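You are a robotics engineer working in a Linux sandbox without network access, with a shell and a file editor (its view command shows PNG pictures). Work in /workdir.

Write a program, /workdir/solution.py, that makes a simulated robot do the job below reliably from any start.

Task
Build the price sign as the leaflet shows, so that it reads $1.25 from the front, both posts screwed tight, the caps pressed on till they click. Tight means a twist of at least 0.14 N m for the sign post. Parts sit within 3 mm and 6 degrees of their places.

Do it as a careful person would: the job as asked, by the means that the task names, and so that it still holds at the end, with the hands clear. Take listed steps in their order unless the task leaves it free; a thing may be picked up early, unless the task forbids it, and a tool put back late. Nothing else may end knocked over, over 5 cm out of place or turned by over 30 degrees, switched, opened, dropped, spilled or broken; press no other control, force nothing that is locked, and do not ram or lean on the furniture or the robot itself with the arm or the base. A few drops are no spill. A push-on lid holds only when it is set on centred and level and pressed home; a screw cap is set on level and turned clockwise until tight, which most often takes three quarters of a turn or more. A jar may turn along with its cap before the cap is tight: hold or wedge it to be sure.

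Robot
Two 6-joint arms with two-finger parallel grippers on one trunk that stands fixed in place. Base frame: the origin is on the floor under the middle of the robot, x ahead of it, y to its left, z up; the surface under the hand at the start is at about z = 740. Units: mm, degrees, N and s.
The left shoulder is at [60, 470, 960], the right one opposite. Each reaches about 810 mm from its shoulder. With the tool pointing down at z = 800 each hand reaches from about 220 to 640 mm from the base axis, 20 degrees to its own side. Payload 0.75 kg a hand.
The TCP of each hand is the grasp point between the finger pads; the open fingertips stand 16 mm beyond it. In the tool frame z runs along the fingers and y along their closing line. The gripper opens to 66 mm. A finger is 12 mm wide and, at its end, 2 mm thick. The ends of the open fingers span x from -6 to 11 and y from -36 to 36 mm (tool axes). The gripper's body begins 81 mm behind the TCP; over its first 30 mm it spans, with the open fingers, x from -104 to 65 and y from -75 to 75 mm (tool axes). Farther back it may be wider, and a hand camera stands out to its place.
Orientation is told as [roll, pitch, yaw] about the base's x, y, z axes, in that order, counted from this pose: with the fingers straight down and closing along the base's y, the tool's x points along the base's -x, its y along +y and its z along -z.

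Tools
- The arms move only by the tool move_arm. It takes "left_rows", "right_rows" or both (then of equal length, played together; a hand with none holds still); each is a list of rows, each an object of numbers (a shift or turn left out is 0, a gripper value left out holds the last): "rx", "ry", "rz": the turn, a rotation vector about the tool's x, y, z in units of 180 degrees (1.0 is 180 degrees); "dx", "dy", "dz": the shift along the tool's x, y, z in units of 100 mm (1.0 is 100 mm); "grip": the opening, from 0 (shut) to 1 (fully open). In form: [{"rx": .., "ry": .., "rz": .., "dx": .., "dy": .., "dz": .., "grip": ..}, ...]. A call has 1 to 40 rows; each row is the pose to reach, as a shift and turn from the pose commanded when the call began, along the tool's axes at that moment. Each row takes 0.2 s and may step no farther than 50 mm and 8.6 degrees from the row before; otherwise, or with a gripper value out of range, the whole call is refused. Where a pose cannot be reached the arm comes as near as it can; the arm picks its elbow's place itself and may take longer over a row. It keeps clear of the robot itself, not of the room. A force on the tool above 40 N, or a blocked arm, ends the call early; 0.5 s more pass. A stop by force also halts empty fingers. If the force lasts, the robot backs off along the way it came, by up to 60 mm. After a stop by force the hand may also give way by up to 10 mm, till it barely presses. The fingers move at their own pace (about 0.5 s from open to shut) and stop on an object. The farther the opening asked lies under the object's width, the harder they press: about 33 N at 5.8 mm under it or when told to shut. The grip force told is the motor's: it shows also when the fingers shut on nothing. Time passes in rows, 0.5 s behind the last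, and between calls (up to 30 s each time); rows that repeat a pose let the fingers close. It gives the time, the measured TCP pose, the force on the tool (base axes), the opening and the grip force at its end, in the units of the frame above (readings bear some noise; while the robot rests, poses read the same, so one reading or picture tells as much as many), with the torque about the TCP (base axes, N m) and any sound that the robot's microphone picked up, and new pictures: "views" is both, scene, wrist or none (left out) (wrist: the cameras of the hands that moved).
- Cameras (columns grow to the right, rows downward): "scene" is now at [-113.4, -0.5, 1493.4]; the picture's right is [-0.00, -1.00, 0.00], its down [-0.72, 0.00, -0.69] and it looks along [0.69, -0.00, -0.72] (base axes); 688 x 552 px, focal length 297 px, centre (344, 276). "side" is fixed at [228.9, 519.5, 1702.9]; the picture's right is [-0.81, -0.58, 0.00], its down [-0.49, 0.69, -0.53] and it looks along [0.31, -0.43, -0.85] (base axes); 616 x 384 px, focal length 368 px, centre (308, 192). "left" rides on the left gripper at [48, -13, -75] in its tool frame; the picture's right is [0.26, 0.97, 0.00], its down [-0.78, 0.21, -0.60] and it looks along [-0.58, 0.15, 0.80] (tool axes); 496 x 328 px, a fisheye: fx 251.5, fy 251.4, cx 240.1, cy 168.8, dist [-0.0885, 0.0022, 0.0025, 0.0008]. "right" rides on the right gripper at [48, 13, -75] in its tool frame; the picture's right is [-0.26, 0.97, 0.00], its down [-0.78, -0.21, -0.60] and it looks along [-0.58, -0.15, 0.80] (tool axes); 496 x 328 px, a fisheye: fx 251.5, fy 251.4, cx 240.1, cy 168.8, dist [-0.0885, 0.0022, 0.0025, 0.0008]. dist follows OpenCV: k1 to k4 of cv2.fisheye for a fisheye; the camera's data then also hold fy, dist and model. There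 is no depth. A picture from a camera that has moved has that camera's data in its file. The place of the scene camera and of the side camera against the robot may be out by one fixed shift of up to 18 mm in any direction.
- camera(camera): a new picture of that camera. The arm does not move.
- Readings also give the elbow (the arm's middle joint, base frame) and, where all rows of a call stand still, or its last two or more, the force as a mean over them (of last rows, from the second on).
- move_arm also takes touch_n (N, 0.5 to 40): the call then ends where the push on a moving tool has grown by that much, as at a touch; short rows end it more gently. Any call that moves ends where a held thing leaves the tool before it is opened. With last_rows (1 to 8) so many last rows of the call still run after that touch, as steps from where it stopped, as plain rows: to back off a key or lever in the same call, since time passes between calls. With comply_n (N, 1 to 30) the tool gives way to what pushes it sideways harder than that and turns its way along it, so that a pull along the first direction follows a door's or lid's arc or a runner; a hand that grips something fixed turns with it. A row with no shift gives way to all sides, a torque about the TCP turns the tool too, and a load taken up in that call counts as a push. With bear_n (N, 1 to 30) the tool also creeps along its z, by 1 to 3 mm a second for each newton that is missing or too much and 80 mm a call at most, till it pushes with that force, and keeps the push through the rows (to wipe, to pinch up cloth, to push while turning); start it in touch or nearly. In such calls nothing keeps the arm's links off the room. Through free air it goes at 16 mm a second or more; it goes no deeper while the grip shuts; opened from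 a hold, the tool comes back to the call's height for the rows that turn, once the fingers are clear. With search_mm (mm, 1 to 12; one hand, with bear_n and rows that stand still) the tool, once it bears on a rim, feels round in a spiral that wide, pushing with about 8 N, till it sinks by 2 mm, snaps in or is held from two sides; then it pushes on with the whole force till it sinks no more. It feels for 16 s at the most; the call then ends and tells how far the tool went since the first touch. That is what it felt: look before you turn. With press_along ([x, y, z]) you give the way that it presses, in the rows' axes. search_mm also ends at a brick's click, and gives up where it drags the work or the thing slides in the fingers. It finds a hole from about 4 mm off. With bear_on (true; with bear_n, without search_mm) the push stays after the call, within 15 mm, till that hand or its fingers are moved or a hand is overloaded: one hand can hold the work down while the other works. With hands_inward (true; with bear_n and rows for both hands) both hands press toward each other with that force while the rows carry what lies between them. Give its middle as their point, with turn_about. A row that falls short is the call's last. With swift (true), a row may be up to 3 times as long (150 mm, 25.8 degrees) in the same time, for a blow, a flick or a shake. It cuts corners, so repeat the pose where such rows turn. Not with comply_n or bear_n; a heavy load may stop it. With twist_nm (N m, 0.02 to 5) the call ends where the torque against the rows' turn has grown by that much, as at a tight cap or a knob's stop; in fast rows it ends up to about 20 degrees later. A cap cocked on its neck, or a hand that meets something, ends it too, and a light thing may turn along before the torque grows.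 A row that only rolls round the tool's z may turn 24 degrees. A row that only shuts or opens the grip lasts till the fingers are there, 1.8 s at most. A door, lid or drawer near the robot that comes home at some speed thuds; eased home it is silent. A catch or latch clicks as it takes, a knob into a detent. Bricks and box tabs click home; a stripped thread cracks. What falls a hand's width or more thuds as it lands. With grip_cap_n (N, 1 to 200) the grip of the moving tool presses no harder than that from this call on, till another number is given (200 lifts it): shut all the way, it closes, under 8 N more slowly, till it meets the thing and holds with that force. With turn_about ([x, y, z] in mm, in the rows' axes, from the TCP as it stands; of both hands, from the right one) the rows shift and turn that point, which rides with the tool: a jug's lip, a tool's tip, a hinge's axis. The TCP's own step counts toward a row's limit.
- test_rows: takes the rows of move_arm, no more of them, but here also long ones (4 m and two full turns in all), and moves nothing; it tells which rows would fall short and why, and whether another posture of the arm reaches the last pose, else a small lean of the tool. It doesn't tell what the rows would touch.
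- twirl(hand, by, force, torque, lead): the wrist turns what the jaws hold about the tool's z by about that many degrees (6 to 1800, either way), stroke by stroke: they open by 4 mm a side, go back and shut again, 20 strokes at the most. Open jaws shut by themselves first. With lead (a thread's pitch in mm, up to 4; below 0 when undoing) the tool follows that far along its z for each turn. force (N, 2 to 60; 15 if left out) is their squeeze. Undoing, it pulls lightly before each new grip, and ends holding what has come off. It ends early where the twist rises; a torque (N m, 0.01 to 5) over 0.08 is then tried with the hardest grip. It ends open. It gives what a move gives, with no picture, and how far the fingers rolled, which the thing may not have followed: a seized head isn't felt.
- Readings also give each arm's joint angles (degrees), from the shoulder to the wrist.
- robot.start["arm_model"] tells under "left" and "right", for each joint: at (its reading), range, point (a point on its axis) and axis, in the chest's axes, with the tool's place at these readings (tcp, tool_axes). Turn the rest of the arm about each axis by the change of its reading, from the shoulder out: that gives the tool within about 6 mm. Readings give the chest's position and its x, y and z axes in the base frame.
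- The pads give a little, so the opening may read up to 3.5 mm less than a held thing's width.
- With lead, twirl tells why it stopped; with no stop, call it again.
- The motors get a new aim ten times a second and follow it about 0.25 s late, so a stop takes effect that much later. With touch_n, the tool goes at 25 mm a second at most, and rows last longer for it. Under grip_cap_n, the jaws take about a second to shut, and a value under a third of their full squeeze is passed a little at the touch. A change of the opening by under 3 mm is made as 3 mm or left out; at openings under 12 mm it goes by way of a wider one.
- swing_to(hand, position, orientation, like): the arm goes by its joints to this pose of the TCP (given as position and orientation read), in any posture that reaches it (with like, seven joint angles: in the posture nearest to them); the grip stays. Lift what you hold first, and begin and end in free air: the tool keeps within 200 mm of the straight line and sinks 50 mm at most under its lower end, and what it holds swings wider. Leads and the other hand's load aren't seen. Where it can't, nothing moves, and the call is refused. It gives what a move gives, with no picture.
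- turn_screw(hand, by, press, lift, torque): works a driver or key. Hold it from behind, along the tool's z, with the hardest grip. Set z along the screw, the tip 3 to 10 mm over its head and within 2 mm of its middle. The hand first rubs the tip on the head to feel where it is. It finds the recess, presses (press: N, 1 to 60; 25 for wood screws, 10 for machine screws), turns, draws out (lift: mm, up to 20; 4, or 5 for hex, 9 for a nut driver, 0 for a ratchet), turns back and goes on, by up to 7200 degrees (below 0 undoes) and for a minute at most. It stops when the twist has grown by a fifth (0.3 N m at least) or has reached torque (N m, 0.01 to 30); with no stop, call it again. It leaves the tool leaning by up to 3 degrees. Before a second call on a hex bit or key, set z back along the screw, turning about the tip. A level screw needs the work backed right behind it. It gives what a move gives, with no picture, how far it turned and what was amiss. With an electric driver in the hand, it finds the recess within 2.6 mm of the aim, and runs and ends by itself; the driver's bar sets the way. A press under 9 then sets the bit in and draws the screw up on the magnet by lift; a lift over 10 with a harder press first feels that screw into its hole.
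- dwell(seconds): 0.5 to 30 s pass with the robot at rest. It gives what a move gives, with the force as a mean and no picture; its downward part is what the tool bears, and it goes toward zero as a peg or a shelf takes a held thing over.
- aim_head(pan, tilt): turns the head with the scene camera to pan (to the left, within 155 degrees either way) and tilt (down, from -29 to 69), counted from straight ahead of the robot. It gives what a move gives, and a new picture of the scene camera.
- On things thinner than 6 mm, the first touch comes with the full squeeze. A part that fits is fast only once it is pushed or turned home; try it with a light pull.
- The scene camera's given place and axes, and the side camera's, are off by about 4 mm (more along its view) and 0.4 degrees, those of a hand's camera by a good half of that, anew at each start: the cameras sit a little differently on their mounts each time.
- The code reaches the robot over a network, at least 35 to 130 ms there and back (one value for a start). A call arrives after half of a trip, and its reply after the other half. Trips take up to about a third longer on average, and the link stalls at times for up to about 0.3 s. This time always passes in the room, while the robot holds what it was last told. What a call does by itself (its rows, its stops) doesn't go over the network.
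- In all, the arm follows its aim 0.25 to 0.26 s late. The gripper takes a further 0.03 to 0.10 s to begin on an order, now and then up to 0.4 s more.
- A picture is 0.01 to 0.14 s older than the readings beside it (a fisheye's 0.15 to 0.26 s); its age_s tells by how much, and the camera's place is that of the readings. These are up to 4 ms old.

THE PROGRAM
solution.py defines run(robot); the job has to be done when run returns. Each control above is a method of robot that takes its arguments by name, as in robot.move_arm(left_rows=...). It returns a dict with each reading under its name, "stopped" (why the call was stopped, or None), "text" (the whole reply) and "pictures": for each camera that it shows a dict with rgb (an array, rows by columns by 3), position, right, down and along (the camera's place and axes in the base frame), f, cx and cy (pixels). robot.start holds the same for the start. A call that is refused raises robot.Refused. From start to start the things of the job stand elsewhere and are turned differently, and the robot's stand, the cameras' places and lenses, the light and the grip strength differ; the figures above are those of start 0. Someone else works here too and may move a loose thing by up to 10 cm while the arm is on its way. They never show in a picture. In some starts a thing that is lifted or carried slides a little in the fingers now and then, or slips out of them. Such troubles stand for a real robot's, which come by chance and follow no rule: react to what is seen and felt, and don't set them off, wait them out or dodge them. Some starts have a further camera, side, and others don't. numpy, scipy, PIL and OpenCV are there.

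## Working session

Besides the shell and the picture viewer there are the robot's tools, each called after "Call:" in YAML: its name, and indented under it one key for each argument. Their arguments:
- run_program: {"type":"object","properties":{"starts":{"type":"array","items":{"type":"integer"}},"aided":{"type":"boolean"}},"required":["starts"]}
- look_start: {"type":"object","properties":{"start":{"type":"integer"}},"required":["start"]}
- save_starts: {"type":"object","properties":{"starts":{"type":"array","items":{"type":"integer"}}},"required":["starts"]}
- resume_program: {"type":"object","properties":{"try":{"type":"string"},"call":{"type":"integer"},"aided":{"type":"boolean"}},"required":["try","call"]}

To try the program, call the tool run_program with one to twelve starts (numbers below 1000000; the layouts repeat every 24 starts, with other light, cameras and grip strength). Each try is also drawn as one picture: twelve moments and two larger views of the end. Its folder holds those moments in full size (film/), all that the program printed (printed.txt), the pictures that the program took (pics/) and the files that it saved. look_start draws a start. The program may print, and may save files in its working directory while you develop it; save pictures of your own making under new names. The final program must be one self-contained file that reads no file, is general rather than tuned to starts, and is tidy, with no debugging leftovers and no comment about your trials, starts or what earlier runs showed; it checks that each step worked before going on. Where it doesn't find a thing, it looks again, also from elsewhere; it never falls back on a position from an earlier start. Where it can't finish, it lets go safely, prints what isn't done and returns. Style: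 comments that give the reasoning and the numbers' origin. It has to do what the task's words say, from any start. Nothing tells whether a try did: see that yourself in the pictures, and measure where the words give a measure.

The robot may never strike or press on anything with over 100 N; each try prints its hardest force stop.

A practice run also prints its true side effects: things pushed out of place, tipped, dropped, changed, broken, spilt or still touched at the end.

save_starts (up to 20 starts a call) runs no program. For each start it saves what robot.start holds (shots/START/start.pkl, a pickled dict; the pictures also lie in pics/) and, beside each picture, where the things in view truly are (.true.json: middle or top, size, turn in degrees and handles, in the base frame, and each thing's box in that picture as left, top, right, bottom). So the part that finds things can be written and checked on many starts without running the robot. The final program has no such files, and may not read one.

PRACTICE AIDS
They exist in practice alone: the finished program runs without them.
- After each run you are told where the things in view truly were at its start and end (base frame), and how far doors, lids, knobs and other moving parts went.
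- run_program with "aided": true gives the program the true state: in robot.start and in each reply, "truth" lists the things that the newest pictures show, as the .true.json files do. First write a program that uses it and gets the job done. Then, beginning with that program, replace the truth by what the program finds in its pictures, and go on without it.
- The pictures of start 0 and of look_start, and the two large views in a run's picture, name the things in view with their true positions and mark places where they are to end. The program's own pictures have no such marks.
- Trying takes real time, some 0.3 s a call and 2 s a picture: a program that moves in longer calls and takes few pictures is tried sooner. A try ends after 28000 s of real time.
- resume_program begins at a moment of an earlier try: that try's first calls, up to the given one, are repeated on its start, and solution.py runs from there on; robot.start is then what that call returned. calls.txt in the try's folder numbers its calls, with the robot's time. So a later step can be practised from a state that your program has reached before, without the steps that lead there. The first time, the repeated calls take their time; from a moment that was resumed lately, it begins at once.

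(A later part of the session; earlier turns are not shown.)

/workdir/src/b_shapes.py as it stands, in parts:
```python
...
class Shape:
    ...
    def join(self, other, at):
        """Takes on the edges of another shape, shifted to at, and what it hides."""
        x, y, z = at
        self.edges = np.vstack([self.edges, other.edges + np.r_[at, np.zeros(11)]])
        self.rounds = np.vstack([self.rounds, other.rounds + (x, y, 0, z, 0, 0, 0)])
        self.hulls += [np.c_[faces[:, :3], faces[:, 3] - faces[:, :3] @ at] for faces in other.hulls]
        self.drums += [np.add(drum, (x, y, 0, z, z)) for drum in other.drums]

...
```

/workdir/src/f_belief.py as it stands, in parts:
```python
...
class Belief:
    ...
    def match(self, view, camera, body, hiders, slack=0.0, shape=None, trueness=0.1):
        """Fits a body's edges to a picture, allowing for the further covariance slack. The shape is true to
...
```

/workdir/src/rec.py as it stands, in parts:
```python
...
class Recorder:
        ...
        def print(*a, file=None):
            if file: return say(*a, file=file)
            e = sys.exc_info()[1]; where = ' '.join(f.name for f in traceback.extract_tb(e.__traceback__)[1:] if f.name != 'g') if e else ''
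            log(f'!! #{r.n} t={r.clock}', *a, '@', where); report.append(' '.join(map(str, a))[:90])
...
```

View /tmp/a.png

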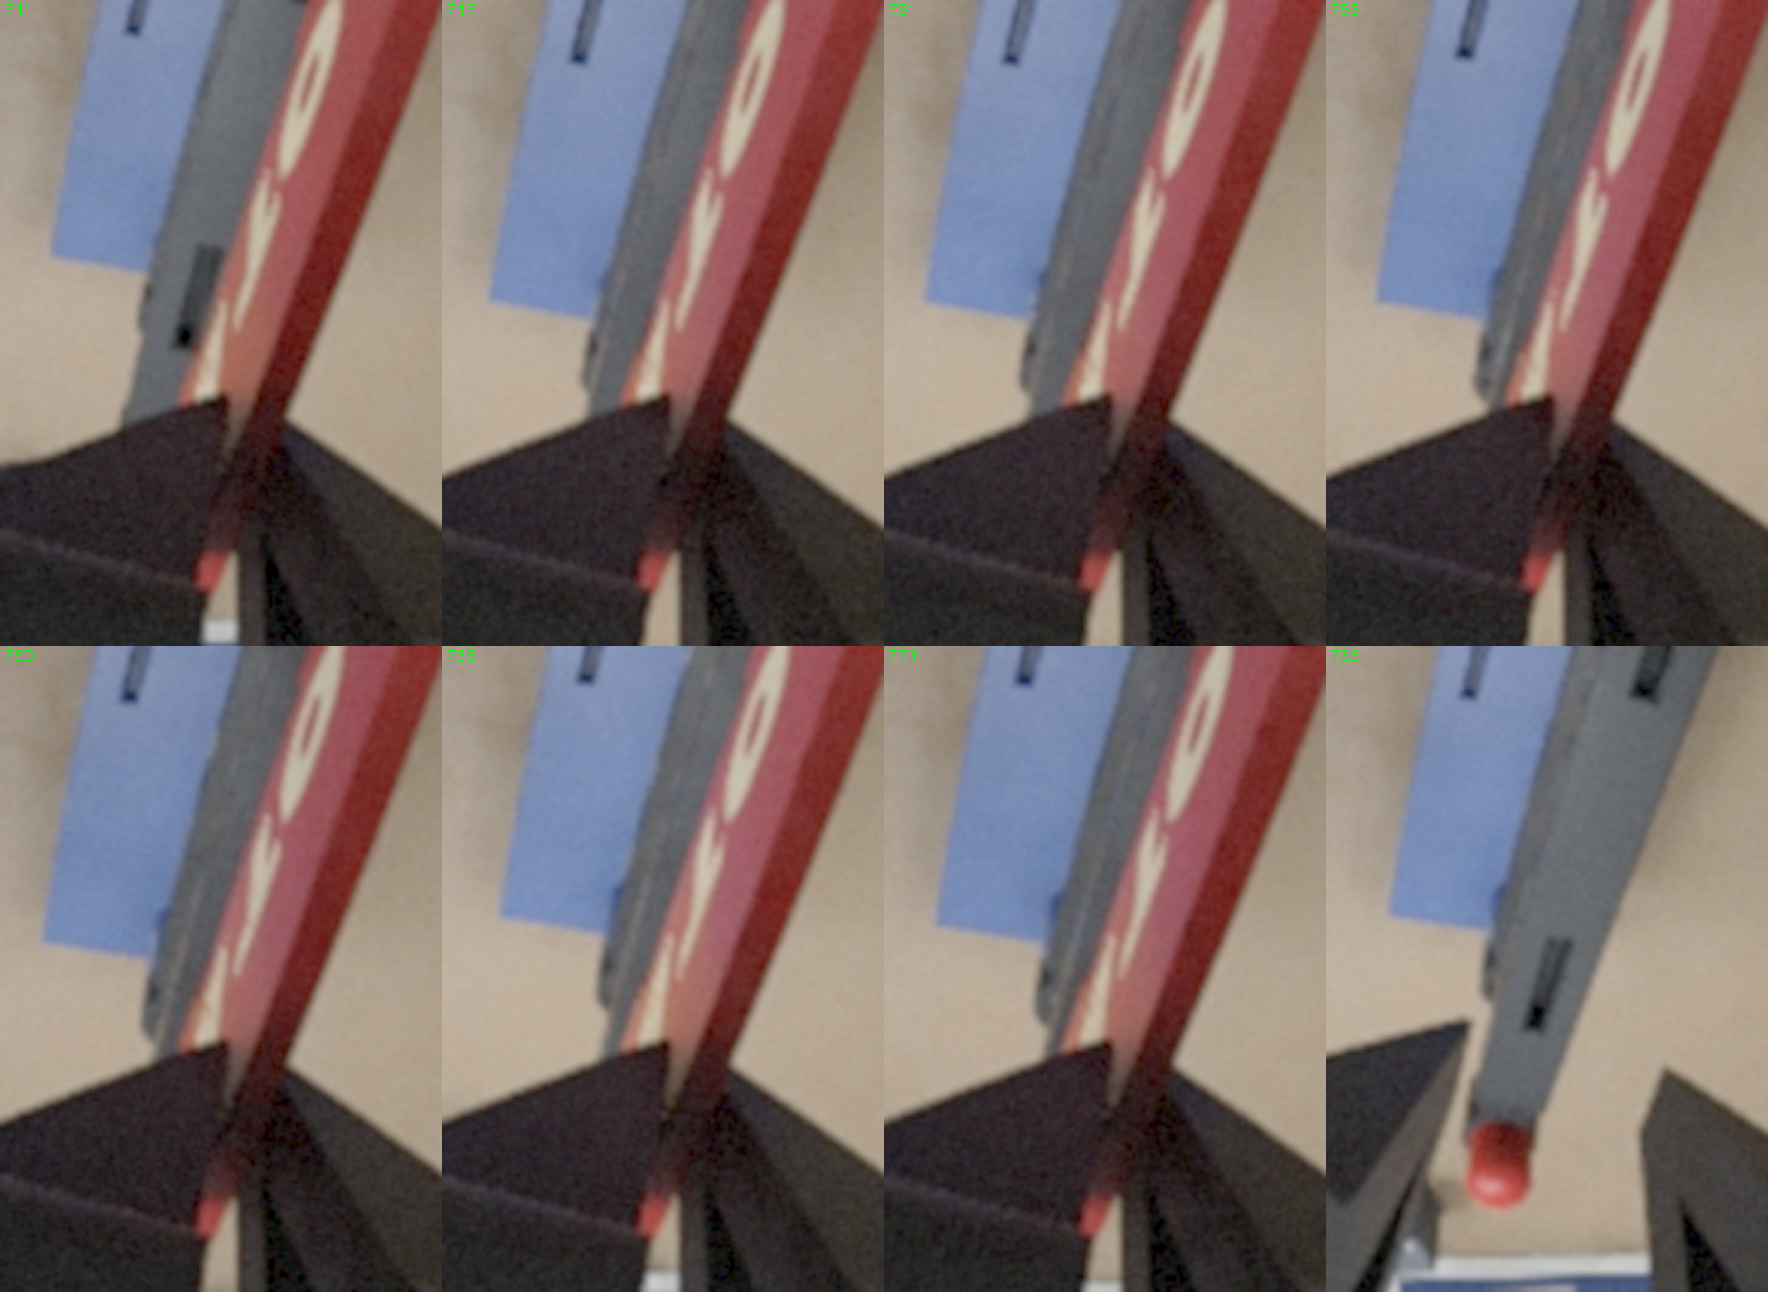

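```bash
cd /workdir && cat src/rec.py | sed -n 1,144p; cat lg.py; python lg.py 24 120 'the header card' 'setting' | cut -c1-200
```

```text
# ---- development only ----
import pickle, zlib, time, traceback, os, base64, sys, io
np.set_printoptions(precision=2, suppress=True, linewidth=220)
LOG = open('log.txt', 'w')
def log(*a):
    print(*a, file=LOG); LOG.flush()
class TimeUp(Exception): pass
class Recorder:
    def __init__(s, robot, n=0, limit=1e9):
        s._r = robot; s.start = robot.start; s.Refused = robot.Refused; s.n = n; s.clock = 0; s.truth = {}; s.limit = limit
        s.file = open('log.pk', 'wb'); s.keep('start', {}, robot.start)
    def keep(s, name, kw, r):
        r = dict(r)
        if r.get('pictures'): r['pictures'] = {k: dict(p, rgb=cv2.imencode('.png', np.asarray(p['rgb']), [cv2.IMWRITE_PNG_COMPRESSION, 1])[1]) for k, p in r['pictures'].items()}
        pickle.dump((name, kw, r, s.n), s.file); s.file.flush()
    def note(s, tag, data): pickle.dump(('note', tag, data, s.n), s.file)
    def __getattr__(s, name):
        f = getattr(s._r, name)
        def g(**kw):
            if s.clock > s.limit: raise TimeUp()
            s.n += 1
            try: r = f(**kw)
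            except s.Refused as e: log(f'  #{s.n} REFUSED {name}', str(e)[:300]); s.n -= REFUSED_NOT_COUNTED; raise
            s.keep(name, kw, r); s.clock = r.get('clock', s.clock)
            if name == 'camera':
                for t in r.get('truth') or []: s.truth[t['name'], round(t['centre'][0] / 8), round(t['centre'][1] / 8)] = (s.n, t)
            opts = {k: v for k, v in kw.items() if not k.endswith('_rows') and k not in ('like', 'position', 'orientation', 'seconds', 'camera')}
            known = ('clock', 'left_', 'right_', 'chest', 'head pan', 'truth', 'left joints allow', 'right joints allow', 'taken', 'stops so far')
            extra = ' / '.join(l for l in r['text'].split('\n') if not l.startswith(known))[:500]
            if r.get('stopped') or extra or (opts and name not in ('swing_to', 'aim_head')):
                h = kw.get('hand', 'left' if 'left_rows' in kw else 'right')
                log(f'  #{s.n} t={s.clock} {name} {h} {opts} -> p{r.get(h + "_position")} F{r.get(h + "_contact_force")} T{r.get(h + "_torque")} w{r.get(h + "_grip_width")} |', extra)
            return r
        return g
REFUSED_NOT_COUNTED = 0
def dev_draw(view, outlines, scale=2, gamma=0.7):
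    im = (255 * (view.rgb[..., ::-1] / 255) ** gamma).astype(np.uint8)
    im = cv2.resize(im, None, fx=scale, fy=scale, interpolation=cv2.INTER_CUBIC)
    for o, good in outlines:
        if not len(o.pixels): continue
        ok = (o.weights * (np.abs(o.offsets) < 1.0)).max(1) > 0.15
        for p, g in zip(o.pixels, ok):
            cv2.circle(im, tuple(np.round(((p + .5) * scale - .5) * 16).astype(int)), 11, ((0, 255, 0) if g else (255, 0, 255)) if good else (255, 255, 0), -1, cv2.LINE_AA, 4)
    return im[::-1, ::-1] if view.dist is not None else im
def dev_state(job):
    return dict(arms={h: (a.q.copy(), a.opening, a.pose.copy(), a.camera.pose.copy()) for h, a in job.arms.items()},
                bodies=[(b.kind, b.pose.copy(), b.lost, getattr(b.parent, 'hand', None) or (job.bodies.index(b.parent) if b.parent else None)) for b in job.bodies])
SHORT = {'tile rail': 'Trail', 'grooved rail': 'Grail', 'point tile': 'pt', 'header card': 'head', 'foot card': 'foot'}
def dev_pickle(job):
    ids = {id(v): ('g', k) for k, v in globals().items() if isinstance(v, type) and v.__module__ == Body.__module__}
    ids.update({id(v): ('s', k) for k, v in SHAPES.items()}); ids[id(job.robot)] = ('r', 0); ids[id(job.views)] = ('v', 0)
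    class P(pickle.Pickler):
        def persistent_id(self, o): return ids.get(id(o))
    reply = job.reply; job.reply = {k: v for k, v in reply.items() if k != 'pictures'}
    f = io.BytesIO(); P(f).dump(job); job.reply = reply
    return f.getvalue()
def dev_dump(job, tag):
    os.makedirs('ck', exist_ok=True); r = job.robot
    open(f'ck/{r.n:04d}_{"".join(c if c.isalnum() else "_" for c in tag)}.pkl', 'wb').write(dev_pickle(job))
def dev_load(robot, blob):
    class U(pickle.Unpickler):
        def persistent_load(self, k): return globals()[k[1]] if k[0] == 'g' else SHAPES[k[1]] if k[0] == 's' else robot if k[0] == 'r' else []
    return U(io.BytesIO(blob)).load()
def trace(cls, name, before=None, after=None):
    f = getattr(cls, name)
    def say(mark, self, g, *a, **k):
        try: log(f' {mark}{name} #{self.robot.n} t={self.robot.clock}', g(self, *a, **k))
        except Exception as e: log('trace failed', name, repr(e))
    def g(self, *a, **k):
        if before: say('>', self, before, *a, **k)
        out = f(self, *a, **k)
        if after: say('<', self, after, out, *a, **k)
        return out
    setattr(cls, name, g)
def truth_of(R, part, far=30):
    c = carry(part.pose, (part.shape.low + part.shape.high) / 2); key = part.kind.split()[-1]
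    ts = [(n, t) for n, t in R.robot.truth.values() if length(np.array(t['centre']) - c) < far and t['name'].endswith(key)]
    if not ts: return f'est {c.round(1)}'
    n, t = max(ts, key=lambda x: (x[0], -length(np.array(x[1]['centre']) - c)))
    return f"est {c.round(1)} true@{n} {t['centre']} yaw {t['yaw']} tilt {t['tilt']}"
def f2(v): return '[' + ' '.join('%.2f' % x for x in np.ravel(v)) + ']'
def dev_patch():
    study0, picture0, enter0 = Room.study, Room.picture, Fitting.enter
    def study(self, view, camera):
        t = time.process_time(); r = self.robot; name = getattr(camera.parent, 'hand', 'scene'); n = getattr(view, 'n', r.n)
        if KEEP_BELIEFS: r.note('before', (n, name, zlib.compress(dev_pickle(self), 1)))
        out = study0(self, view, camera)
        log(f'    look #{n} {name[0]}:', ', '.join(f'{SHORT.get(b.kind, b.kind)}{"*" * isinstance(b.parent, Arm)} {m.share:.2f}/{len(m.outline.pixels)} d{length(m.moved[:3]):.1f}' for b, m in out.items()))
        os.makedirs('dbg', exist_ok=True); cv2.imwrite(f'dbg/{n:04d}_{name}.jpg', dev_draw(view, [(m.outline, m.share >= SEEN) for m in out.values()]))
        r.note('look', (n, name, dev_state(self)))
        return out
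    def picture(self, arm):
        v = picture0(self, arm); v.n = self.robot.n; return v
    def enter(self, arm, seat, rim, depth, *a, **k):
        SEAT[:] = [seat]; log(f' >enter #{self.robot.n} t={self.robot.clock}', arm.hand, arm.held.kind, rim, depth)
        try: return enter0(self, arm, seat, rim, depth, *a, **k)
        finally: SEAT.clear()
    Room.study, Room.picture, Fitting.enter = study, picture, enter
    def wrap_it(f, name):
        def g(self, a, *x, **k):
            out = f(self, a, *x, **k)
            if SEAT and a.held: log(f'     {"nudge" if k.get("push") is not None else "slide" if name == "follow" else name} #{self.robot.n}', f2(SEAT[0].miss(a.held)), 'sd', f2(np.sqrt(np.diag(self.belief.doubt(a.held, SEAT[0].parent)))[:3]) if name == 'check_hold' else '', 'F', self.reply[a.hand + '_contact_force'], 'w', a.opening)
            return out
        return g
    for name, cls in (('follow', Rig), ('check_hold', Handling)): setattr(cls, name, wrap_it(getattr(cls, name), name))
    trace(Siting, 'pull', lambda R, b, st, sp: (int(sp[0, 0]), st[0], st[-1], len(st)), lambda R, o, b, st, sp: (o, state_of(b.pose)))
    trace(Finding, 'search', None, lambda R, o, b, v, c: (b.kind, o, truth_of(R, b) if o else ''))
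    trace(Finding, 'peer', lambda R, p, *a: p)
    trace(Finding, 'read_tiles', None, lambda R, o, r: {k: (t.place[0, 3].round(), t.place[1, 3].round()) for k, t in o.items()})
    trace(Handling, 'take', lambda R, a, p, g: (a.hand, p.kind, g.point, g.yaw, g.pitch, truth_of(R, p)), lambda R, o, a, p, g: (a.opening, f2(gap(pose(), p.place @ g.place))))
    trace(Handling, 'set_down', lambda R, a, g, p: (a.hand, a.held.kind, state_of(p)))
    trace(Handling, 'clasp', None, lambda R, o, a, g, w: (w, a.opening, R.reply[a.hand + '_grasp_force']))
    trace(Building, 'roll', None, lambda R, o, a, to, **k: (round(to), a.q[5].round(1), o, a.pose[:3, 3], a.opening))
    trace(Building, 'foot_grip', None, lambda R, o, p, t: (o[0].hand, o[1].yaw, o[1].pitch, truth_of(R, p), dict((k.kind, round(v)) for k, v in R.turned.items() if k is p)))
    trace(Fitting, 'watch', None, lambda R, o, w, t, p: (R.other(w).pose[:3, 3] - p, R.other(w).pose[:3, 2]))
    trace(Fitting, 'is_home', None, lambda R, o, p, s: (p.kind, o, f2(s.miss(p)), truth_of(R, p)))
    trace(Fitting, 'press', lambda R, a, f: (a.hand, f, a.pose[:3, 3], R.reply[a.hand + '_contact_force']), lambda R, o, a, f: (o, a.pose[:3, 3]))
    trace(Fitting, 'press_on', lambda R, p, x, f: (p.kind, x, f))
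    trace(Rig, 'relax', lambda R, a: (a.hand, a.q, 'F', R.reply[a.hand + '_contact_force'], 'T', R.reply[a.hand + '_torque'], 'w', a.opening))
    trace(Rig, 'anchor', lambda R, a: (a.hand, a.q), lambda R, o, a: a.q)
    trace(Job, 'get_clear', lambda R: [(b.kind, b.pose[:3, 3].round()) for b in R.bodies if b.lost])
SEAT, KEEP_BELIEFS, RESUME = [], True, None
def dev_main(limit=1400, tries=3, skip=(), last=None):
    def run(robot):
        global TRIES, print
        TRIES = tries; dev_patch(); r = Recorder(robot, RESUME[0] if RESUME else 0, limit); report = []; say = print
        def print(*a, file=None):
            if file: return say(*a, file=file)
            e = sys.exc_info()[1]; where = ' '.join(f.name for f in traceback.extract_tb(e.__traceback__)[1:] if f.name != 'g') if e else ''
            log(f'!! #{r.n} t={r.clock}', *a, '@', where); report.append(' '.join(map(str, a))[:90])
        try:
            R = dev_load(r, RESUME[1]) if RESUME else Job(r)
            for i, (name, step) in enumerate(R.steps()):
                if i < getattr(R, 'dev_step', 0) or any(s in name for s in skip): continue
                R.dev_step = i; dev_dump(R, name); log(f'== {name} #{r.n} t={r.clock} cpu={time.process_time():.0f}')
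                if not R.attempt(name, step):
                    report.append('FAILED ' + name); log('FAILED', name)
                    if i < 4 or any(a.held for a in R.arms.values()): break
                if last and last in name: break
            log(f'== finish #{r.n} t={r.clock}'); R.finish()
            for b in R.bodies: log('   end', b.kind, f2(gap(R.base.pose, b.pose)), truth_of(R, b))
        except Exception as e: log(traceback.format_exc()); report.append('EXC ' + repr(e)[:100])
        say(f't={r.clock}', '; '.join(report))
    return run
# lg.py run start from [to] [-l looks] [-m moves] [-xREGEX drop] [-kREGEX keep]
import sys,re,glob
a=[x for x in sys.argv[1:] if x[0]!='-']; o=[x for x in sys.argv[1:] if x[0]=='-']
on=False
for l in open(f'runs/{int(a[0]):03d}_start{a[1]}/log.txt'):
    l=l.rstrip()
    if l.startswith('=='):
        if on and (len(a)<4 or a[3] in l): break
        on=on or a[2] in l
    if not on: continue
    l=re.sub(r'stops so far: \d+(, the hardest at \d+ N)?( / )?','',l); l=re.sub(r'np\.float64|array|\'','',l); l=re.sub(r' +',' ',l).replace('; the commanded pose is now the measured one','').replace('( ','(').replace('[ ','[').replace(' ,',',')
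    if re.match(r' #\d+ .* (\{\}|\{hand: \w+\}) .*\|\s*$',l) and '-m' not in o: continue
    if 'look #' in l and '-l' not in o: continue
    if re.match(r' [<>](relax|anchor)',l) and '-r' not in o: continue
    if any(x[1]=='x' and re.search(x[2:],l) for x in o): continue
    if any(x[1]=='k' for x in o) and not any(x[1]=='k' and re.search(x[2:],l) for x in o): continue
    print(l[:230])
== the header card #722 t=1130.2 cpu=260
 >take #722 t=1130.2 (left, header card, ([0., 0., 71.]), 0, 30, est [668.7 376.4 785.3])
 <clasp #732 t=1145.6 (header card, 3.1, 30.3)
 <take #735 t=1148.4 (2.8, [-1.55 0.04 -2.21 -0.16 0.79 0.06])
 <watch #737 t=1162.7 (([1.88, -125.32, 99.68]), ([0.01, 0.76, -0.65]))
 >enter #742 t=1168.0 left header card 11.0 6
 check_hold #745 [0.79 1.05 17.57 0.08 0.19 -0.01] sd [0.21 0.20 0.20] F [0.9, -1.3, 4.0] w 2.8
 slide #746 [0.45 0.00 16.22 0.18 -0.07 0.36] sd F [1.8, -2.8, 2.3] w 2.8
 slide #747 [2.56 -2.98 10.74 -0.35 -0.68 -0.09] sd F [-0.6, 0.2, 10.1] w 2.8
 check_hold #750 [1.63 -2.43 10.07 -0.53 0.48 -0.43] sd [0.20 0.20 0.20] F [-0.5, -1.4, 12.9] w 2.8
 nudge #751 [-1.11 2.58 4.68 -0.11 -0.06 0.88] sd F [2.2, -2.6, 4.5] w 2.8
 check_hold #754 [-1.07 2.61 4.83 0.06 -0.15 0.47] sd [0.21 0.20 0.20] F [1.5, -1.6, 4.2] w 2.8
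 <is_home #765 t=1191.8 (header card, np.True_, [0.47 -0.16 -0.62 -0.52 -0.41 -0.14], est [348.5 126.6 920.2])
```

```bash
cd /workdir && cat src/i_finding.py | sed -n 1,215p
```

```text
# ---------------------------------------------------------------------------
# Finding things: colours say where a thing may be, its edges whether it is there.
# ---------------------------------------------------------------------------

# The table between the robot's deck, the leaflets, the neighbouring kit and the wall.
TABLE_GRID = np.array(list(itertools.product(np.arange(205, 745, 4.0), np.arange(-480, 700, 4.0), [TABLE])))


def likeness(view, camera):
    """For each stuff a picture that tells from 0 to 1 how much a pixel looks like it.
    Colours count against the table's, which takes out the light's strength and cast."""
    pixels = view.project(carry(inverse(camera.pose), TABLE_GRID[::23]))
    u, v = np.round(pixels[view.sees(pixels)]).astype(int).T
    smooth = cv2.GaussianBlur(view.rgb, (0, 0), 0.8) + 8
    table = smooth[v, u][smooth[v, u, 0] > 1.1 * smooth[v, u, 2]]  # wood is the only large thing redder than blue
    r, g, b = np.log(smooth / (np.median(table, 0) if len(table) else 128)).transpose(2, 0, 1)
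    blue, red, yellow = ramp(b - r, 0.65, 0.95), ramp(r - g, 0.25, 0.55), ramp(g - b, 0.3, 0.6)
    grey = np.maximum(ramp(b - r, 0.1, 0.25) * ramp(-r, 0.1, 0.3), ramp(-g, 0.55, 0.85))
    # Unlike the walls and the table's glare, which are as grey, a fallen post is narrow.
    silver = ramp(cv2.morphologyEx(b - r, cv2.MORPH_TOPHAT, np.ones((27, 27))), 0.1, 0.22) * ramp(r, -0.5, -0.25)
    return {BLUE: blue, RED: red, YELLOW: yellow, DARK: grey * (1 - blue) * (1 - red), CHROME: silver * (1 - blue)}


def covered(view, camera, small, large):
    """The pixels on which these solids are seen, with a margin."""
    mask, back = np.zeros((view.height, view.width), np.uint8), inverse(camera.pose)
    for shape, place in small:
        points = carry(back @ place, shape.skin)
        points = points[unit(points)[:, 2] > 0.3]
        if len(points):
            cv2.fillConvexPoly(mask, cv2.convexHull(np.round(view.project(points)).astype(np.int32)), 1)
    rows, columns = np.mgrid[0:view.height:4, 0:view.width:4]
    far = view.rays(np.c_[columns.ravel(), rows.ravel()] + 1.5) * 2000
    for shape, place in large:
        there = inverse(back @ place)
        hidden = shape.hides(there[:3, 3], carry(there, far), 0).reshape(rows.shape)
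        mask |= np.kron(hidden, np.ones((4, 4), np.uint8))[:view.height, :view.width]
    return (cv2.dilate(mask, np.ones((5, 5), np.uint8)) > 0) | ~view.usable


UNSEEN = 0.3  # what a hidden point counts, between the 0 of a wrong look and the 1 of the right one


def peaks(scores, places, most):
    """The best few (score, place) that lie apart."""
    found = []
    while len(found) < most and scores.max(initial=0) > 0.42:
        found.append((scores.max(), places[scores.argmax()]))
        scores = np.where(length(places - found[-1][1]) < 25, 0, scores)
    return found


def colour_sightings(view, camera, like, hidden, points, rests, grid, most):
    """The few (score, pose) at which a thing's points fall best on its colour. rests are the ways in which
    it may lie at the origin, grid the places to try."""
    back = inverse(camera.pose)
    image = cv2.GaussianBlur(np.where(hidden, UNSEEN, like).astype(np.float32), (0, 0), 0.8)
    wide = cv2.dilate(image, np.ones((7, 7), np.uint8))

    def values(image, P):
        P = carry(back, P)
        return np.where(P[..., 2] > 20, view.sample(image, view.project(P)), UNSEEN).mean(1)

    found, kept = [], []
    for rest in rests:
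        turned = carry(rest, points)
        places = grid[np.concatenate([values(wide, part[:, None] + turned[:6]) > 0.5 for part in np.array_split(grid, 4)])]
        if len(places):
            places = places[::len(places) // 8000 + 1]
            scores = values(image, places[:, None] + turned)
            found += [(score, shifted(rest, at)) for score, at in peaks(scores, places, most)]
    for score, place in sorted(found, key=lambda item: -item[0]):
        if len(kept) < most and all(length(carry(place, points) - carry(other, points)).mean() > 12 for _, other in kept):
            kept.append((score, place))
    return kept


def post_sightings(view, camera, hidden, grid, most):
    """A standing post mirrors the table: the few (score, pose) at which its sides fall best on edges."""
    level = np.log(cv2.GaussianBlur(view.rgb, (0, 0), 0.7) + 12)
    du, dv = (cv2.Sobel(level, cv2.CV_32F, *order, scale=1 / 8) for order in ((1, 0), (0, 1)))
    # For each of twelve directions, where an edge runs that way rather than across it.
    edges = np.array([cv2.dilate(ramp(length(c * du + s * dv) - 1.5 * length(c * dv - s * du), 0.005, 0.04), np.ones((2, 2)))
                      for c, s in zip(np.cos(np.arange(12) * np.pi / 12), np.sin(np.arange(12) * np.pi / 12))])
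    edges[:, hidden] = UNSEEN
    back = inverse(camera.pose)
    grid = grid[view.sees(view.project(carry(back, grid + 20 * UP))) & (carry(back, grid)[:, 2] > 20)]
    side, scores = unit(np.cross(UP, grid - camera.pose[:3, 3])), np.zeros(len(grid))
    rows = SHAPES["post"].rounds[::4, 2:4]
    for radius, z in rows:
        ends = [view.project(carry(back, grid + s * radius * side + z * UP)) for s in (-1, 1)]
        direction = np.round(np.arctan2(*(ends[1] - ends[0]).T[::-1]) * 12 / np.pi).astype(int) % 12
        for u, v in (np.ceil(end).astype(int).T for end in ends):
            scores += edges[direction, v.clip(0, view.height - 1), u.clip(0, view.width - 1)] / (2 * len(rows))
    return [(score, pose(at)) for score, at in peaks(scores, grid, most)]


def scattered(points):
    return np.random.default_rng(0).permutation(points)[:90]


def turns(angles):
    return [pose(R=rot_z(angle)) for angle in angles]


# A post that has fallen over rests on the upper edge of its foot and on its tip.
FALLEN = pose((0, 0, 16.4), rot_y(94.9))


def resting(place):
    """The nearest pose in which a thing stands on the table or, if it is not upright, lies there as a fallen post."""
    if upright(place):
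        return standing(*place[:2, 3], yaw_of(place))
    return standing(*place[:2, 3], yaw_of(place @ inverse(FALLEN))) @ FALLEN


# For each kind: its stuff, points that show this stuff, and how it may rest on the table.
# The rack and the stand, which face the robot, are known by the plain rims of the tiles and of the red card in them.
LOOKS = {
    "rack": (YELLOW, scattered([np.add(at, (0.84 * x, -3, z)) for kind, at in CONTENTS["rack"]
                                for x in (SHAPES[kind].low[0], SHAPES[kind].high[0]) for z in range(18, 72, 9)]),
             turns(range(-130, -49, 4))),
    "stand": (RED, scattered([(x, 20, z) for x in range(-88, 89, 11)
                              for z in (21 if abs(x) > 70 else 74 - 14 * (x / 95) ** 2, 81 - 14 * (x / 95) ** 2)]),
              turns(range(-130, -49, 8))),
    "base": (BLUE, scattered(SHAPES["base"].skin * 0.96), turns(range(0, 180, 4))),
    "tile rail": (DARK, scattered(SHAPES["tile rail"].skin * (1, 0.8, 0.9)), turns(range(0, 180, 3))),
    "grooved rail": (DARK, scattered(SHAPES["grooved rail"].skin * (1, 0.8, 0.9)), turns(range(0, 180, 3))),
    "cap": (RED, scattered(SHAPES["cap"].skin * 0.8), turns([0])),
    "post": (CHROME, scattered([(0, y, z) for z in range(2, 146, 5) for y in ((-6, 0, 6) if z < POST_FOOT else (0,))]),
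             [turn @ FALLEN for turn in turns(range(0, 360, 3))]),
}
# The stuffs for which each kind could be taken.
MISTAKEN = {"base": (DARK,), "rack": (DARK,), "stand": (DARK,), "tile rail": (DARK, CHROME),
            "grooved rail": (DARK, CHROME), "tile": (YELLOW, DARK, CHROME), "point tile": (YELLOW, DARK, CHROME),
            "cap": (RED,), "header card": (RED, DARK), "foot card": (DARK,), "post": ()}
# Slots that tell the base's front from its back, and the tile rail from the grooved one: points in the
# slots, and the steps from there to points that are plain on either.
MARKS = {"base": ([(x, FOOT_SLOT_Y, BASE_TOP - 1) for x in range(-14, 15, 4)], [(0, -2 * FOOT_SLOT_Y, 0)]),
         "tile rail": ([(x, 0, 19) for x in (-86, -80, -74, -4, 4, 74, 80, 86)], [(0, -7.5, 1), (0, 7.5, 1)])}


def in_sight(view, camera, points, hiders):
    """The pixels of points in the room, and which of them the picture shows."""
    P = carry(inverse(camera.pose), points)
    pixels = view.project(P)
    seen = (P[:, 2] > 5) & view.sees(pixels)
    for shape, place in hiders:
        back = inverse(place)
        seen[seen] = ~shape.hides(carry(back, camera.pose[:3, 3]), carry(back, points[seen]), 0.5)
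    return pixels, seen


def slot_contrast(view, camera, kind, place, hiders):
    """How much darker, as a logarithm, a base's or rail's marks are than plain; None if they are hidden."""
    points, steps = MARKS["base" if kind == "base" else "tile rail"]
    points = np.add(points, (0, 0, 2 * (kind == "grooved rail")))
    levels, seen = [], True
    for step in [(0, 0, 0)] + steps:
        pixels, shown = in_sight(view, camera, carry(place, points + step), hiders)
        levels.append(np.log(view.sample(view.rgb, pixels[None])[0].mean(1) + 8))
        seen = seen & shown
    return float(np.mean((np.mean(levels[1:], 0) - levels[0])[seen])) if np.sum(seen) >= 4 else None


# The middle lines of the price's characters, in mm on a tile's face.
STROKES = {"$": [(7, 11), (4, 16), (-3, 16), (-7, 11), (-5, 5), (5, -5), (7, -11), (3, -16), (-4, -16), (-7, -11)],
           "1": [(-4, 12), (3, 17), (3, -18)],
           "2": [(-7, 10), (-4, 17), (3, 17), (7, 11), (5, 3), (-6, -13), (-7, -17), (8, -17)],
           "5": [(7, 17), (-6, 17), (-6, 1), (0, 5), (6, 1), (7, -10), (3, -17), (-3, -17), (-7, -10)]}


def read_tile(view, camera, tile, hiders):
    """How well a tile's face matches each character; nothing if the face is hidden."""
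    x, z = np.meshgrid(np.arange(-16, 17.0), np.arange(69, 13, -1.0))
    points = carry(tile.pose, np.c_[x.ravel(), np.full(x.size, -TILE_THICK / 2), z.ravel()])
    pixels, seen = in_sight(view, camera, points, hiders)
    if seen.mean() < 0.95:
        return {}
    level = np.log(view.sample(view.rgb, pixels.reshape(*x.shape, 2))[..., 0] + 8)
    ink, scores = (np.percentile(level, 85, axis=1, keepdims=True) - level).astype(np.float32), {}
    for sign, stroke in STROKES.items():
        glyph = cv2.polylines(np.zeros((48, 26), np.float32), [np.array(stroke) * (1, -1) + (13, 24)], False, 1, 3)
        scores[sign] = cv2.matchTemplate(ink, cv2.GaussianBlur(glyph, (0, 0), 1.3), cv2.TM_CCOEFF_NORMED).max()
    return scores


STATION_HEIGHT = 995.0  # the fingers then pass 90 mm above the tallest loose thing
SWEEP = [np.array([x, y, TABLE]) for x in (540.0, 360.0) for y in (300.0, 100.0, -100.0, -300.0, 500.0)]


class Finding(Room):
    def __init__(self, robot):
        super().__init__(robot)
        self.head, self.views, self.surveyed = None, [], False

    def expect(self, kind):
        """A thing of the kit that is yet to be found."""
        body = self.add(kind, pose(), np.zeros(6))
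        body.lost = True
        for part, at in CONTENTS.get(kind, ()):
            self.add(part, pose(at), sigmas((2, 1, 0.6) if kind == "stand" else (0.5, 0.4, 0.3), (1.5, 0.4, 0.5)), body)
        return body

    def overview(self):
        view = View(self.robot.camera(camera="scene")["pictures"]["scene"])
        if self.head is None:
            self.head = self.belief.add(Body("camera", view.given), sigmas(9.0, 0.4))
        return view, self.head

    def lay(self, body, place, shift, angle):
        """The body lies on the table at place, give or take so many mm and degrees."""
        self.belief.put(body, None, place, np.zeros(6))
        self.belief.loosen(body, on_table(body, shift, angle))
```

```bash
cd /workdir && cat > t110.py <<'E'
import glob,re,sys
step=sys.argv[2]
for f in sorted(glob.glob(f'runs/{sys.argv[1]}/log.txt')):
    on=False; out=[]; take=''
    for l in open(f):
        if l.startswith('=='): on=step in l
        if not on: continue
        if '>take' in l: take=re.sub(r'np\.float64|array|\s+|\'','',l.split('(',1)[1]).split('est')[0][-22:]
        if '<watch' in l: take+=' w'+re.sub(r'array|\s+|\.\d+','',l.split('(',1)[1]).split(']')[0][2:]
        m=re.match(r'\s+check_hold #(\d+) \[(.*?)\]',l)
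        if m:
            v=[float(x) for x in m[2].split()]
            out.append('(%.1f %.1f %.1f r%.1f)'%(v[0],v[1],v[2],v[3]) if v[2]<float(sys.argv[3]) else '^%.1f'%v[1])
    print(f[5:].split('/')[0].replace('start',''),take,' '.join(out))
E
python t110.py '02[234]_*' 'the header card' 14.5
```

```text
022_84 rd,([0.,0.,71.]),0,30, w2,-124,101 ^1.5 (2.6 -0.9 9.1 r-0.2) (-0.7 1.6 6.1 r-0.4)
022_85 rd,([0.,0.,71.]),0,30, w-1,-121,99 ^0.8 (-0.6 0.4 4.0 r-0.2)
022_86 rd,([0.,0.,71.]),0,15, w-1,-122,101 ^0.4 (2.6 -1.0 8.2 r-0.5) (-0.9 2.0 6.7 r-0.2)
022_87 -25.,0.,71.]),180,-30, w-12,-43,69 ^-0.3 ^-1.3 ^-1.1 (1.1 -1.2 9.3 r0.2) (-0.7 2.2 3.6 r0.4)
022_88 ([0.,0.,71.]),180,-30, w1,-78,91. ^-0.1 (1.3 -3.3 10.5 r-0.4) (1.9 2.5 10.6 r-0.6) (-0.8 -1.2 5.4 r-0.2)
022_89 rd,([0.,0.,71.]),0,30, w0,-122,99 ^0.6 ^1.5 (-0.5 0.9 3.8 r-0.1)
022_90  
022_91 ([0.,0.,71.]),180,-30, w-1,-76,85 ^1.6 (-0.8 1.0 4.5 r0.3)
022_92 -25.,0.,71.]),180,-30, w-1,-45,70 (1.2 1.0 12.8 r0.7) ^-1.4 (-0.6 -0.2 3.8 r-0.1)
022_93 rd,([0.,0.,71.]),0,30, w-2,-121,102 ^1.6 (-0.5 1.6 4.5 r-0.2)
022_94 ([0.,0.,71.]),180,-30, w2,-77,86 ^0.7 (0.0 -0.5 5.7 r0.1)
022_95 rd,([0.,0.,71.]),0,30, w0,-121,100 ^0.8 (-0.5 0.5 3.7 r-0.1)
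023_108 ([0.,0.,71.]),180,-30, w1,-78,88. ^0.3 (0.1 0.2 4.8 r0.1)
023_109 ([0.,0.,71.]),180,-30, w0,-80.,83 ^-0.4 ^2.4 ^1.7 (0.3 -1.1 9.5 r0.0) (-1.2 1.4 2.9 r0.0)
023_110 ([0.,0.,71.]),180,-30, w-0,-78,87 ^1.1 ^-0.0 (-1.0 -0.0 2.9 r0.2)
023_111 -25.,0.,71.]),180,-30, w4,-46,70 ^0.6 (0.9 -1.7 9.6 r0.2) (-0.6 1.8 1.9 r0.7)
023_112  
023_113  
023_114 -25.,0.,71.]),180,-30, w3,-47,72 ^0.1 ^-1.2 (0.0 0.5 3.3 r0.4)
023_115 ([0.,0.,71.]),180,-30, w-0,-80,86 ^1.5 ^1.0 (0.7 -1.8 9.4 r-0.2) (-1.5 1.6 5.9 r0.0)
023_116 -25.,0.,71.]),180,-30, w3,-46,68 ^0.2 (-0.4 -0.1 3.1 r0.3)
023_117 ([0.,0.,71.]),180,-30, w1,-77,86 ^-0.2 ^1.2 (0.5 -1.5 9.3 r-0.0) (-1.5 1.4 3.1 r0.1)
023_118 rd,([0.,0.,71.]),0,30, w-1,-122,101 ^1.3 (0.1 1.0 4.0 r-0.2)
023_119 rd,([0.,0.,71.]),0,15, w41,-156,133 (0.8 0.5 14.1 r-0.7) ^1.4 (1.6 -1.1 9.7 r-0.3) (-1.1 2.8 8.0 r-0.1) (-0.4 1.4 2.2 r0.7)
024_120 rd,([0.,0.,71.]),0,30, w1,-125,99 ^1.1 (1.6 -2.4 10.1 r-0.5) (-1.1 2.6 4.8 r0.1)
024_121 -25.,0.,71.]),180,-30, w-11,-43,70 ^1.3 (0.2 0.0 5.2 r0.0)
024_122 ([0.,0.,71.]),180,-30, w-0,-81,86 ^0.2 (-1.5 1.7 14.2 r0.6) ^0.9 (0.8 -0.0 3.9 r0.1)
024_123 rd,([0.,0.,71.]),0,30, w-1,-121,101 ^0.0 (1.4 -0.5 9.9 r-0.3) (-1.1 2.6 5.2 r0.1)
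024_124 rd,([0.,0.,71.]),0,30, w-2,-123,99 ^0.8 (-0.7 1.0 4.7 r-0.1)
024_125 ([0.,0.,71.]),180,-30, w-21,-74,84 ^-1.2 (0.5 -0.1 4.5 r-0.1)
024_126 rd,([0.,0.,71.]),0,15, w43,-153,133 ^1.2 (0.6 -0.8 9.8 r-0.5) (0.5 0.3 9.4 r-0.8) (-0.9 -0.8 9.3 r-0.2) (2.2 0.3 8.8 r-0.3) ^1.4 (1.2 2.7 6.4 r0.4)
024_127 -25.,0.,71.]),180,-30, w-12,-44,71 ^-0.2 (0.9 -1.8 9.1 r0.1) (-0.7 1.6 3.3 r0.1)
024_128 ([0.,0.,71.]),180,-30, w-1,-76,88 ^2.0 ^1.4 (-0.9 0.8 3.6 r0.1)
024_129 ([0.,0.,71.]),180,-30, w-18,-77,86 ^0.3 (-0.3 0.3 2.5 r0.2)
024_130 rd,([0.,0.,71.]),0,15, w-1,-121,103 (0.6 0.8 13.7 r-0.2) ^1.1 (-0.3 0.1 5.6 r-0.4)
024_131 rd,([0.,0.,71.]),0,15, w1,-122,103 ^0.9 (0.2 0.4 4.1 r0.2)
```

```bash
cd /workdir && cat src/h_room.py | sed -n 95,234p; cat src/f_belief.py | sed -n 60,149p
```

```text
        if path is None or self.follow(arm, path, 200):
            raise Stuck("the %s arm could not withdraw" % arm.hand)

    def picture(self, arm):
        view = View(self.robot.camera(camera=arm.hand)["pictures"][arm.hand])
        mask_fingers(view, arm.camera.place, arm.opening)
        return view

    def riders(self, body):
        return [other for other in self.bodies if other is not body and other.rides_on(body)]

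    def whole(self, body):
        """The shape of a body with all that stands in it. These parts are square to it, or turned about."""
        shape = Shape()
        for part in [body] + self.riders(body):
            shape.join(part.shape, gap(body.pose, part.pose)[:3])
        return shape

    def hiders(self, camera, body, whole=False):
        found = [(other.shape, other.pose) for other in self.bodies
                 if not (other is body or other.missing or whole and other.rides_on(body))]
        for arm in self.arms.values():
            if arm is not camera.parent:
                found += [solid for solid in arm.solids() if solid[0] is not LENS_SOLID]
        return found + FIXTURES[:1]

    def slack(self, body):
        """How far a body may have been displaced unnoticed, as a covariance."""
        if isinstance(body.parent, Arm):  # flat pads let it slide and turn in their plane
            return spread_about(inverse(body.place), sigmas((3, 0.5, 3), (1, 6, 1)) * flushness(body))
        if body.parent is None:
            return on_table(body, 6.0, 3.0)
        return np.diag((sigmas((1.5, 1.0, 2.0), 2.0) if body.play is None else body.play) ** 2)

    def widened(self, match, view, camera, body, hiders, **options):
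        """In place of a poor match, a clearly better one that has the body displaced. A held part may also have
        sunk between the pads, as far as its top stands above their ends."""
        start = place = body.place
        down = -body.pose[2, :3]
        held = carry(body.parent.pose, (0, 0, FINGERTIP))[2] if isinstance(body.parent, Arm) else np.inf
        for sunk in np.arange(0, max(carry(body.pose, body.shape.skin)[:, 2].max() - held, 1), 12):
            if match.share < 0.68:
                body.place = start @ pose(sunk * down)
                wider = self.belief.match(view, camera, body, hiders, self.slack(body), **options)
                if wider and wider.share > max(0.7, match.share + 0.15) and len(wider.outline.pixels) > 30:
                    match, place = wider, body.place
        body.place = place
        return match

    def study(self, view, camera):
        """Fits all that a picture shows. Gives the matches."""
        back, matches = inverse(camera.pose), {}
        near = [body for body in self.bodies if not body.missing and length((back @ body.pose)[:3, 3]) < NEAR]
        # Large, clear things first: once they have placed the camera, small ones are not mistaken.
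        near.sort(key=lambda body: FITTING_ORDER.index(body.kind))
        # One straight edge is easily taken for the next, so things with parts in them are first placed as a whole.
        holders = [body for body in near if body.parent is None and self.riders(body)]
        for body in holders:
            hiders, options = self.hiders(camera, body, True), dict(shape=self.whole(body), trueness=0.7)
            match = self.belief.match(view, camera, body, hiders, **options)
            if match and len(match.outline.pixels) > 70:
                matches[body] = match = self.widened(match, view, camera, body, hiders, **options)
                if match.share > 0.6:
                    self.belief.accept(match, camera, body)
        for first_round in (True, False):
            for body in list(near):
                hiders = self.hiders(camera, body)
                match = self.belief.match(view, camera, body, hiders)
                if match is None:
                    if not first_round or matches:
                        near.remove(body)
                    continue
                if first_round and (match.share < 0.7 or match.reach > 10 and len(match.outline.pixels) < 70):
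                    continue
                if body not in holders:
                    match = self.widened(match, view, camera, body, hiders)
                if match.share >= (SEEN if match.reach <= 10 else 0.6):
                    self.belief.accept(match, camera, body)
                matches.setdefault(body, match)
                near.remove(body)
        return matches

    def calibrate_camera(self, arm):
        """The open fingers show how the camera sits on the hand."""
        view = View(self.robot.camera(camera=arm.hand)["pictures"][arm.hand])
        fingers = Shape()
        fingers.edges = np.vstack([FINGER_OUTLINE[side].edges + np.eye(14)[1] * side * arm.opening / 2
                                   for side in (-1, 1)])
        hand = self.belief.add(Body("fingers", pose(), arm), np.zeros(6))
        match = self.belief.match(view, arm.camera, hand, [], shape=fingers)
        if match and match.share > SEEN:
            self.belief.accept(match, arm.camera, hand)


NEAR = 480.0  # farther things are too small in a picture to be measured
SEEN = 0.45  # the share of a thing's outline that has to be found; clutter gives up to about 0.35


def flushness(body):
    """A card lies flush with the pads, so it is better known out of their plane than a thick part is."""
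    return np.where(sigmas((0, 1, 0), (1, 0, 1)) * body.kind.endswith("card"), 0.25, 1.0)


def on_table(body, shift, angle):
    """The covariance of a thing that may have slid and turned on the table by so many mm and degrees."""
    rise, tilt = (0.1, 0.05) if upright(body.place) else (0.5, 0.5)
    angle = 0.0 if upright(body.place) and body.kind in ROUND else angle
    return spread_about(pose(R=body.place[:3, :3].T), sigmas((shift, shift, rise), (tilt, tilt, angle)))


FITTING_ORDER = ["base", "rack", "stand", "header card", "tile rail", "grooved rail", "foot card", "tile",
                 "point tile", "cap", "post"]


def above_table(solids):
    return min(np.min(shape.skin @ T[2, :3]) + T[2, 3] for shape, T in solids) - TABLE


def ladder(hand, q, back, lifts):
    """Ever higher postures: the tool goes back along its fingers, then straight up, drawn in as far as the arm's
    reach requires; from there on the whole arm swings up."""
    T, rungs = forward(hand, q) @ pose((0, 0, -back)), [q]
    inward = unit((SHOULDER[hand] - T[:3, 3] + T[:3, 2] * WRIST_TO_TCP) * (1, 1, 0))
    for by in (0, *lifts) if back else lifts:
        lifted = (joints(hand, shifted(T, by * (UP + share * inward))) for share in (0, 0.25, 0.5))
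        rungs += [p for p in lifted if reserve(p) >= min(0, reserve(q)) and np.abs(p - q).max() < 100][:1]
    while len(rungs) < 7 and rungs[-1][1] - 8 > LOWEST[1]:
        rungs.append(rungs[-1] - (0, 8, 0, 0, 0, 0))
    return rungs


def joint_line(corners):
    path = [corners[0]]
    for a, b in zip(corners, corners[1:]):
        span = np.abs(b - a) @ (9, 9, 7, 2.5, 3.5, 1.8)  # about how many mm the hand's far points move
        if span > 1e-6:
            path += list(np.linspace(a, b, int(span / 22) + 2)[1:])
    return path if len(path) > 1 else path * 2



class Belief:
    def __init__(self):
        self.frames = []
        self.spread = np.zeros((0, 0))

    def add(self, frame, sigma):
        n = len(self.spread)
        frame.slots = slice(n, n + len(sigma))
        self.spread = np.pad(self.spread, (0, len(sigma)))
        self.spread[frame.slots, frame.slots] = np.diag(np.square(sigma))
        self.frames.append(frame)
        return frame

    def slope(self, body, base=None):
        """How the body's pose against base changes with the state."""
        J = body.slope(len(self.spread))
        if base is not None:
            J = J - transfer(inverse(base.pose) @ body.pose) @ base.slope(len(self.spread))
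        return J

    def doubt(self, body, base=None):
        J = self.slope(body, base)
        return J @ self.spread @ J.T

    def correct(self, step):
        for frame in self.frames:
            frame.correct(step[frame.slots])

    def rewrite(self, slots, rows, sigma):
        """The states in slots become rows @ state, with fresh noise."""
        F = np.eye(len(self.spread))
        F[slots] = rows
        self.spread = F @ self.spread @ F.T
        self.spread[slots, slots] += np.diag(np.square(sigma))

    def loosen(self, body, spread):
        self.spread[body.slots, body.slots] += spread

    def attach(self, body, parent, sigma=np.zeros(6)):
        """Hands the body to another parent where it is."""
        rows = self.slope(body, parent)
        body.place, body.parent = body.pose if parent is None else inverse(parent.pose) @ body.pose, parent
        body.play = None
        self.rewrite(body.slots, rows, sigma)

    def put(self, body, parent, place, sigma):
        """Forgets where the body was: it is at place on parent."""
        body.place, body.parent, body.lost, body.play = place, parent, False, None
        self.rewrite(body.slots, 0.0, sigma)

    def pin(self, body, place, play):
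        """The body is fitted to its parent, so it helps to place the cameras and cannot drift off."""
        self.put(body, body.parent, place, play)
        body.play = play

    def match(self, view, camera, body, hiders, slack=0.0, shape=None, trueness=0.1):
        """Fits a body's edges to a picture, allowing for the further covariance slack. The shape is true to
        so many mm, which no number of pictures improves. Gives None if too little of it is in view."""
        shape, back = shape or body.shape, inverse(camera.pose)
        place = start = back @ body.pose
        hiders = [(solid, back @ where) for solid, where in hiders]
        outline = Outline(view, shape, place, hiders)
        fewest = 9 if body.kind == "cap" else 14
        if len(outline.pixels) < fewest:
            return None
        prior = self.doubt(body, camera) + slack + np.diag(sigmas(trueness, 0.8 * trueness) ** 2)
        wander = np.sqrt(np.sum(outline.slope @ prior * outline.slope, 1))
        widest = int(np.clip(3 * np.percentile(wander, 90) + 2, 4, 60))
        for reach in [widest] * (1 + (widest > 16)) + [10] * (widest > 10) + [4, 3]:
            moved = gap(start, place)
            outline = Outline(view, shape, place, hiders).search(reach)
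            if len(outline.pixels) < fewest - 3:
                return None
            data = outline.slope, outline.offsets, outline.weights
            first = best_start(*data, -moved, prior, EDGE_NOISE) if reach > 4 else np.zeros(6)
            step, after, _ = settle(*data, -moved, prior, first, (2, 1.4, 1, 0.8, 0.8), EDGE_NOISE)
            place = place @ nudge(step)
        outline, moved = Outline(view, shape, place, hiders).search(3), gap(start, place)
        believable = moved @ np.linalg.solve(prior, moved) < 7 ** 2
        return Match(outline.found() * believable, outline, widest, moved, prior, after, slack)

    def accept(self, match, camera, body):
        self.loosen(body, match.slack)
        gain = self.spread @ self.slope(body, camera).T @ np.linalg.inv(match.prior)
        self.spread -= gain @ (match.prior - match.after) @ gain.T
        self.spread = (self.spread + self.spread.T) / 2
        self.correct(gain @ match.moved)
```

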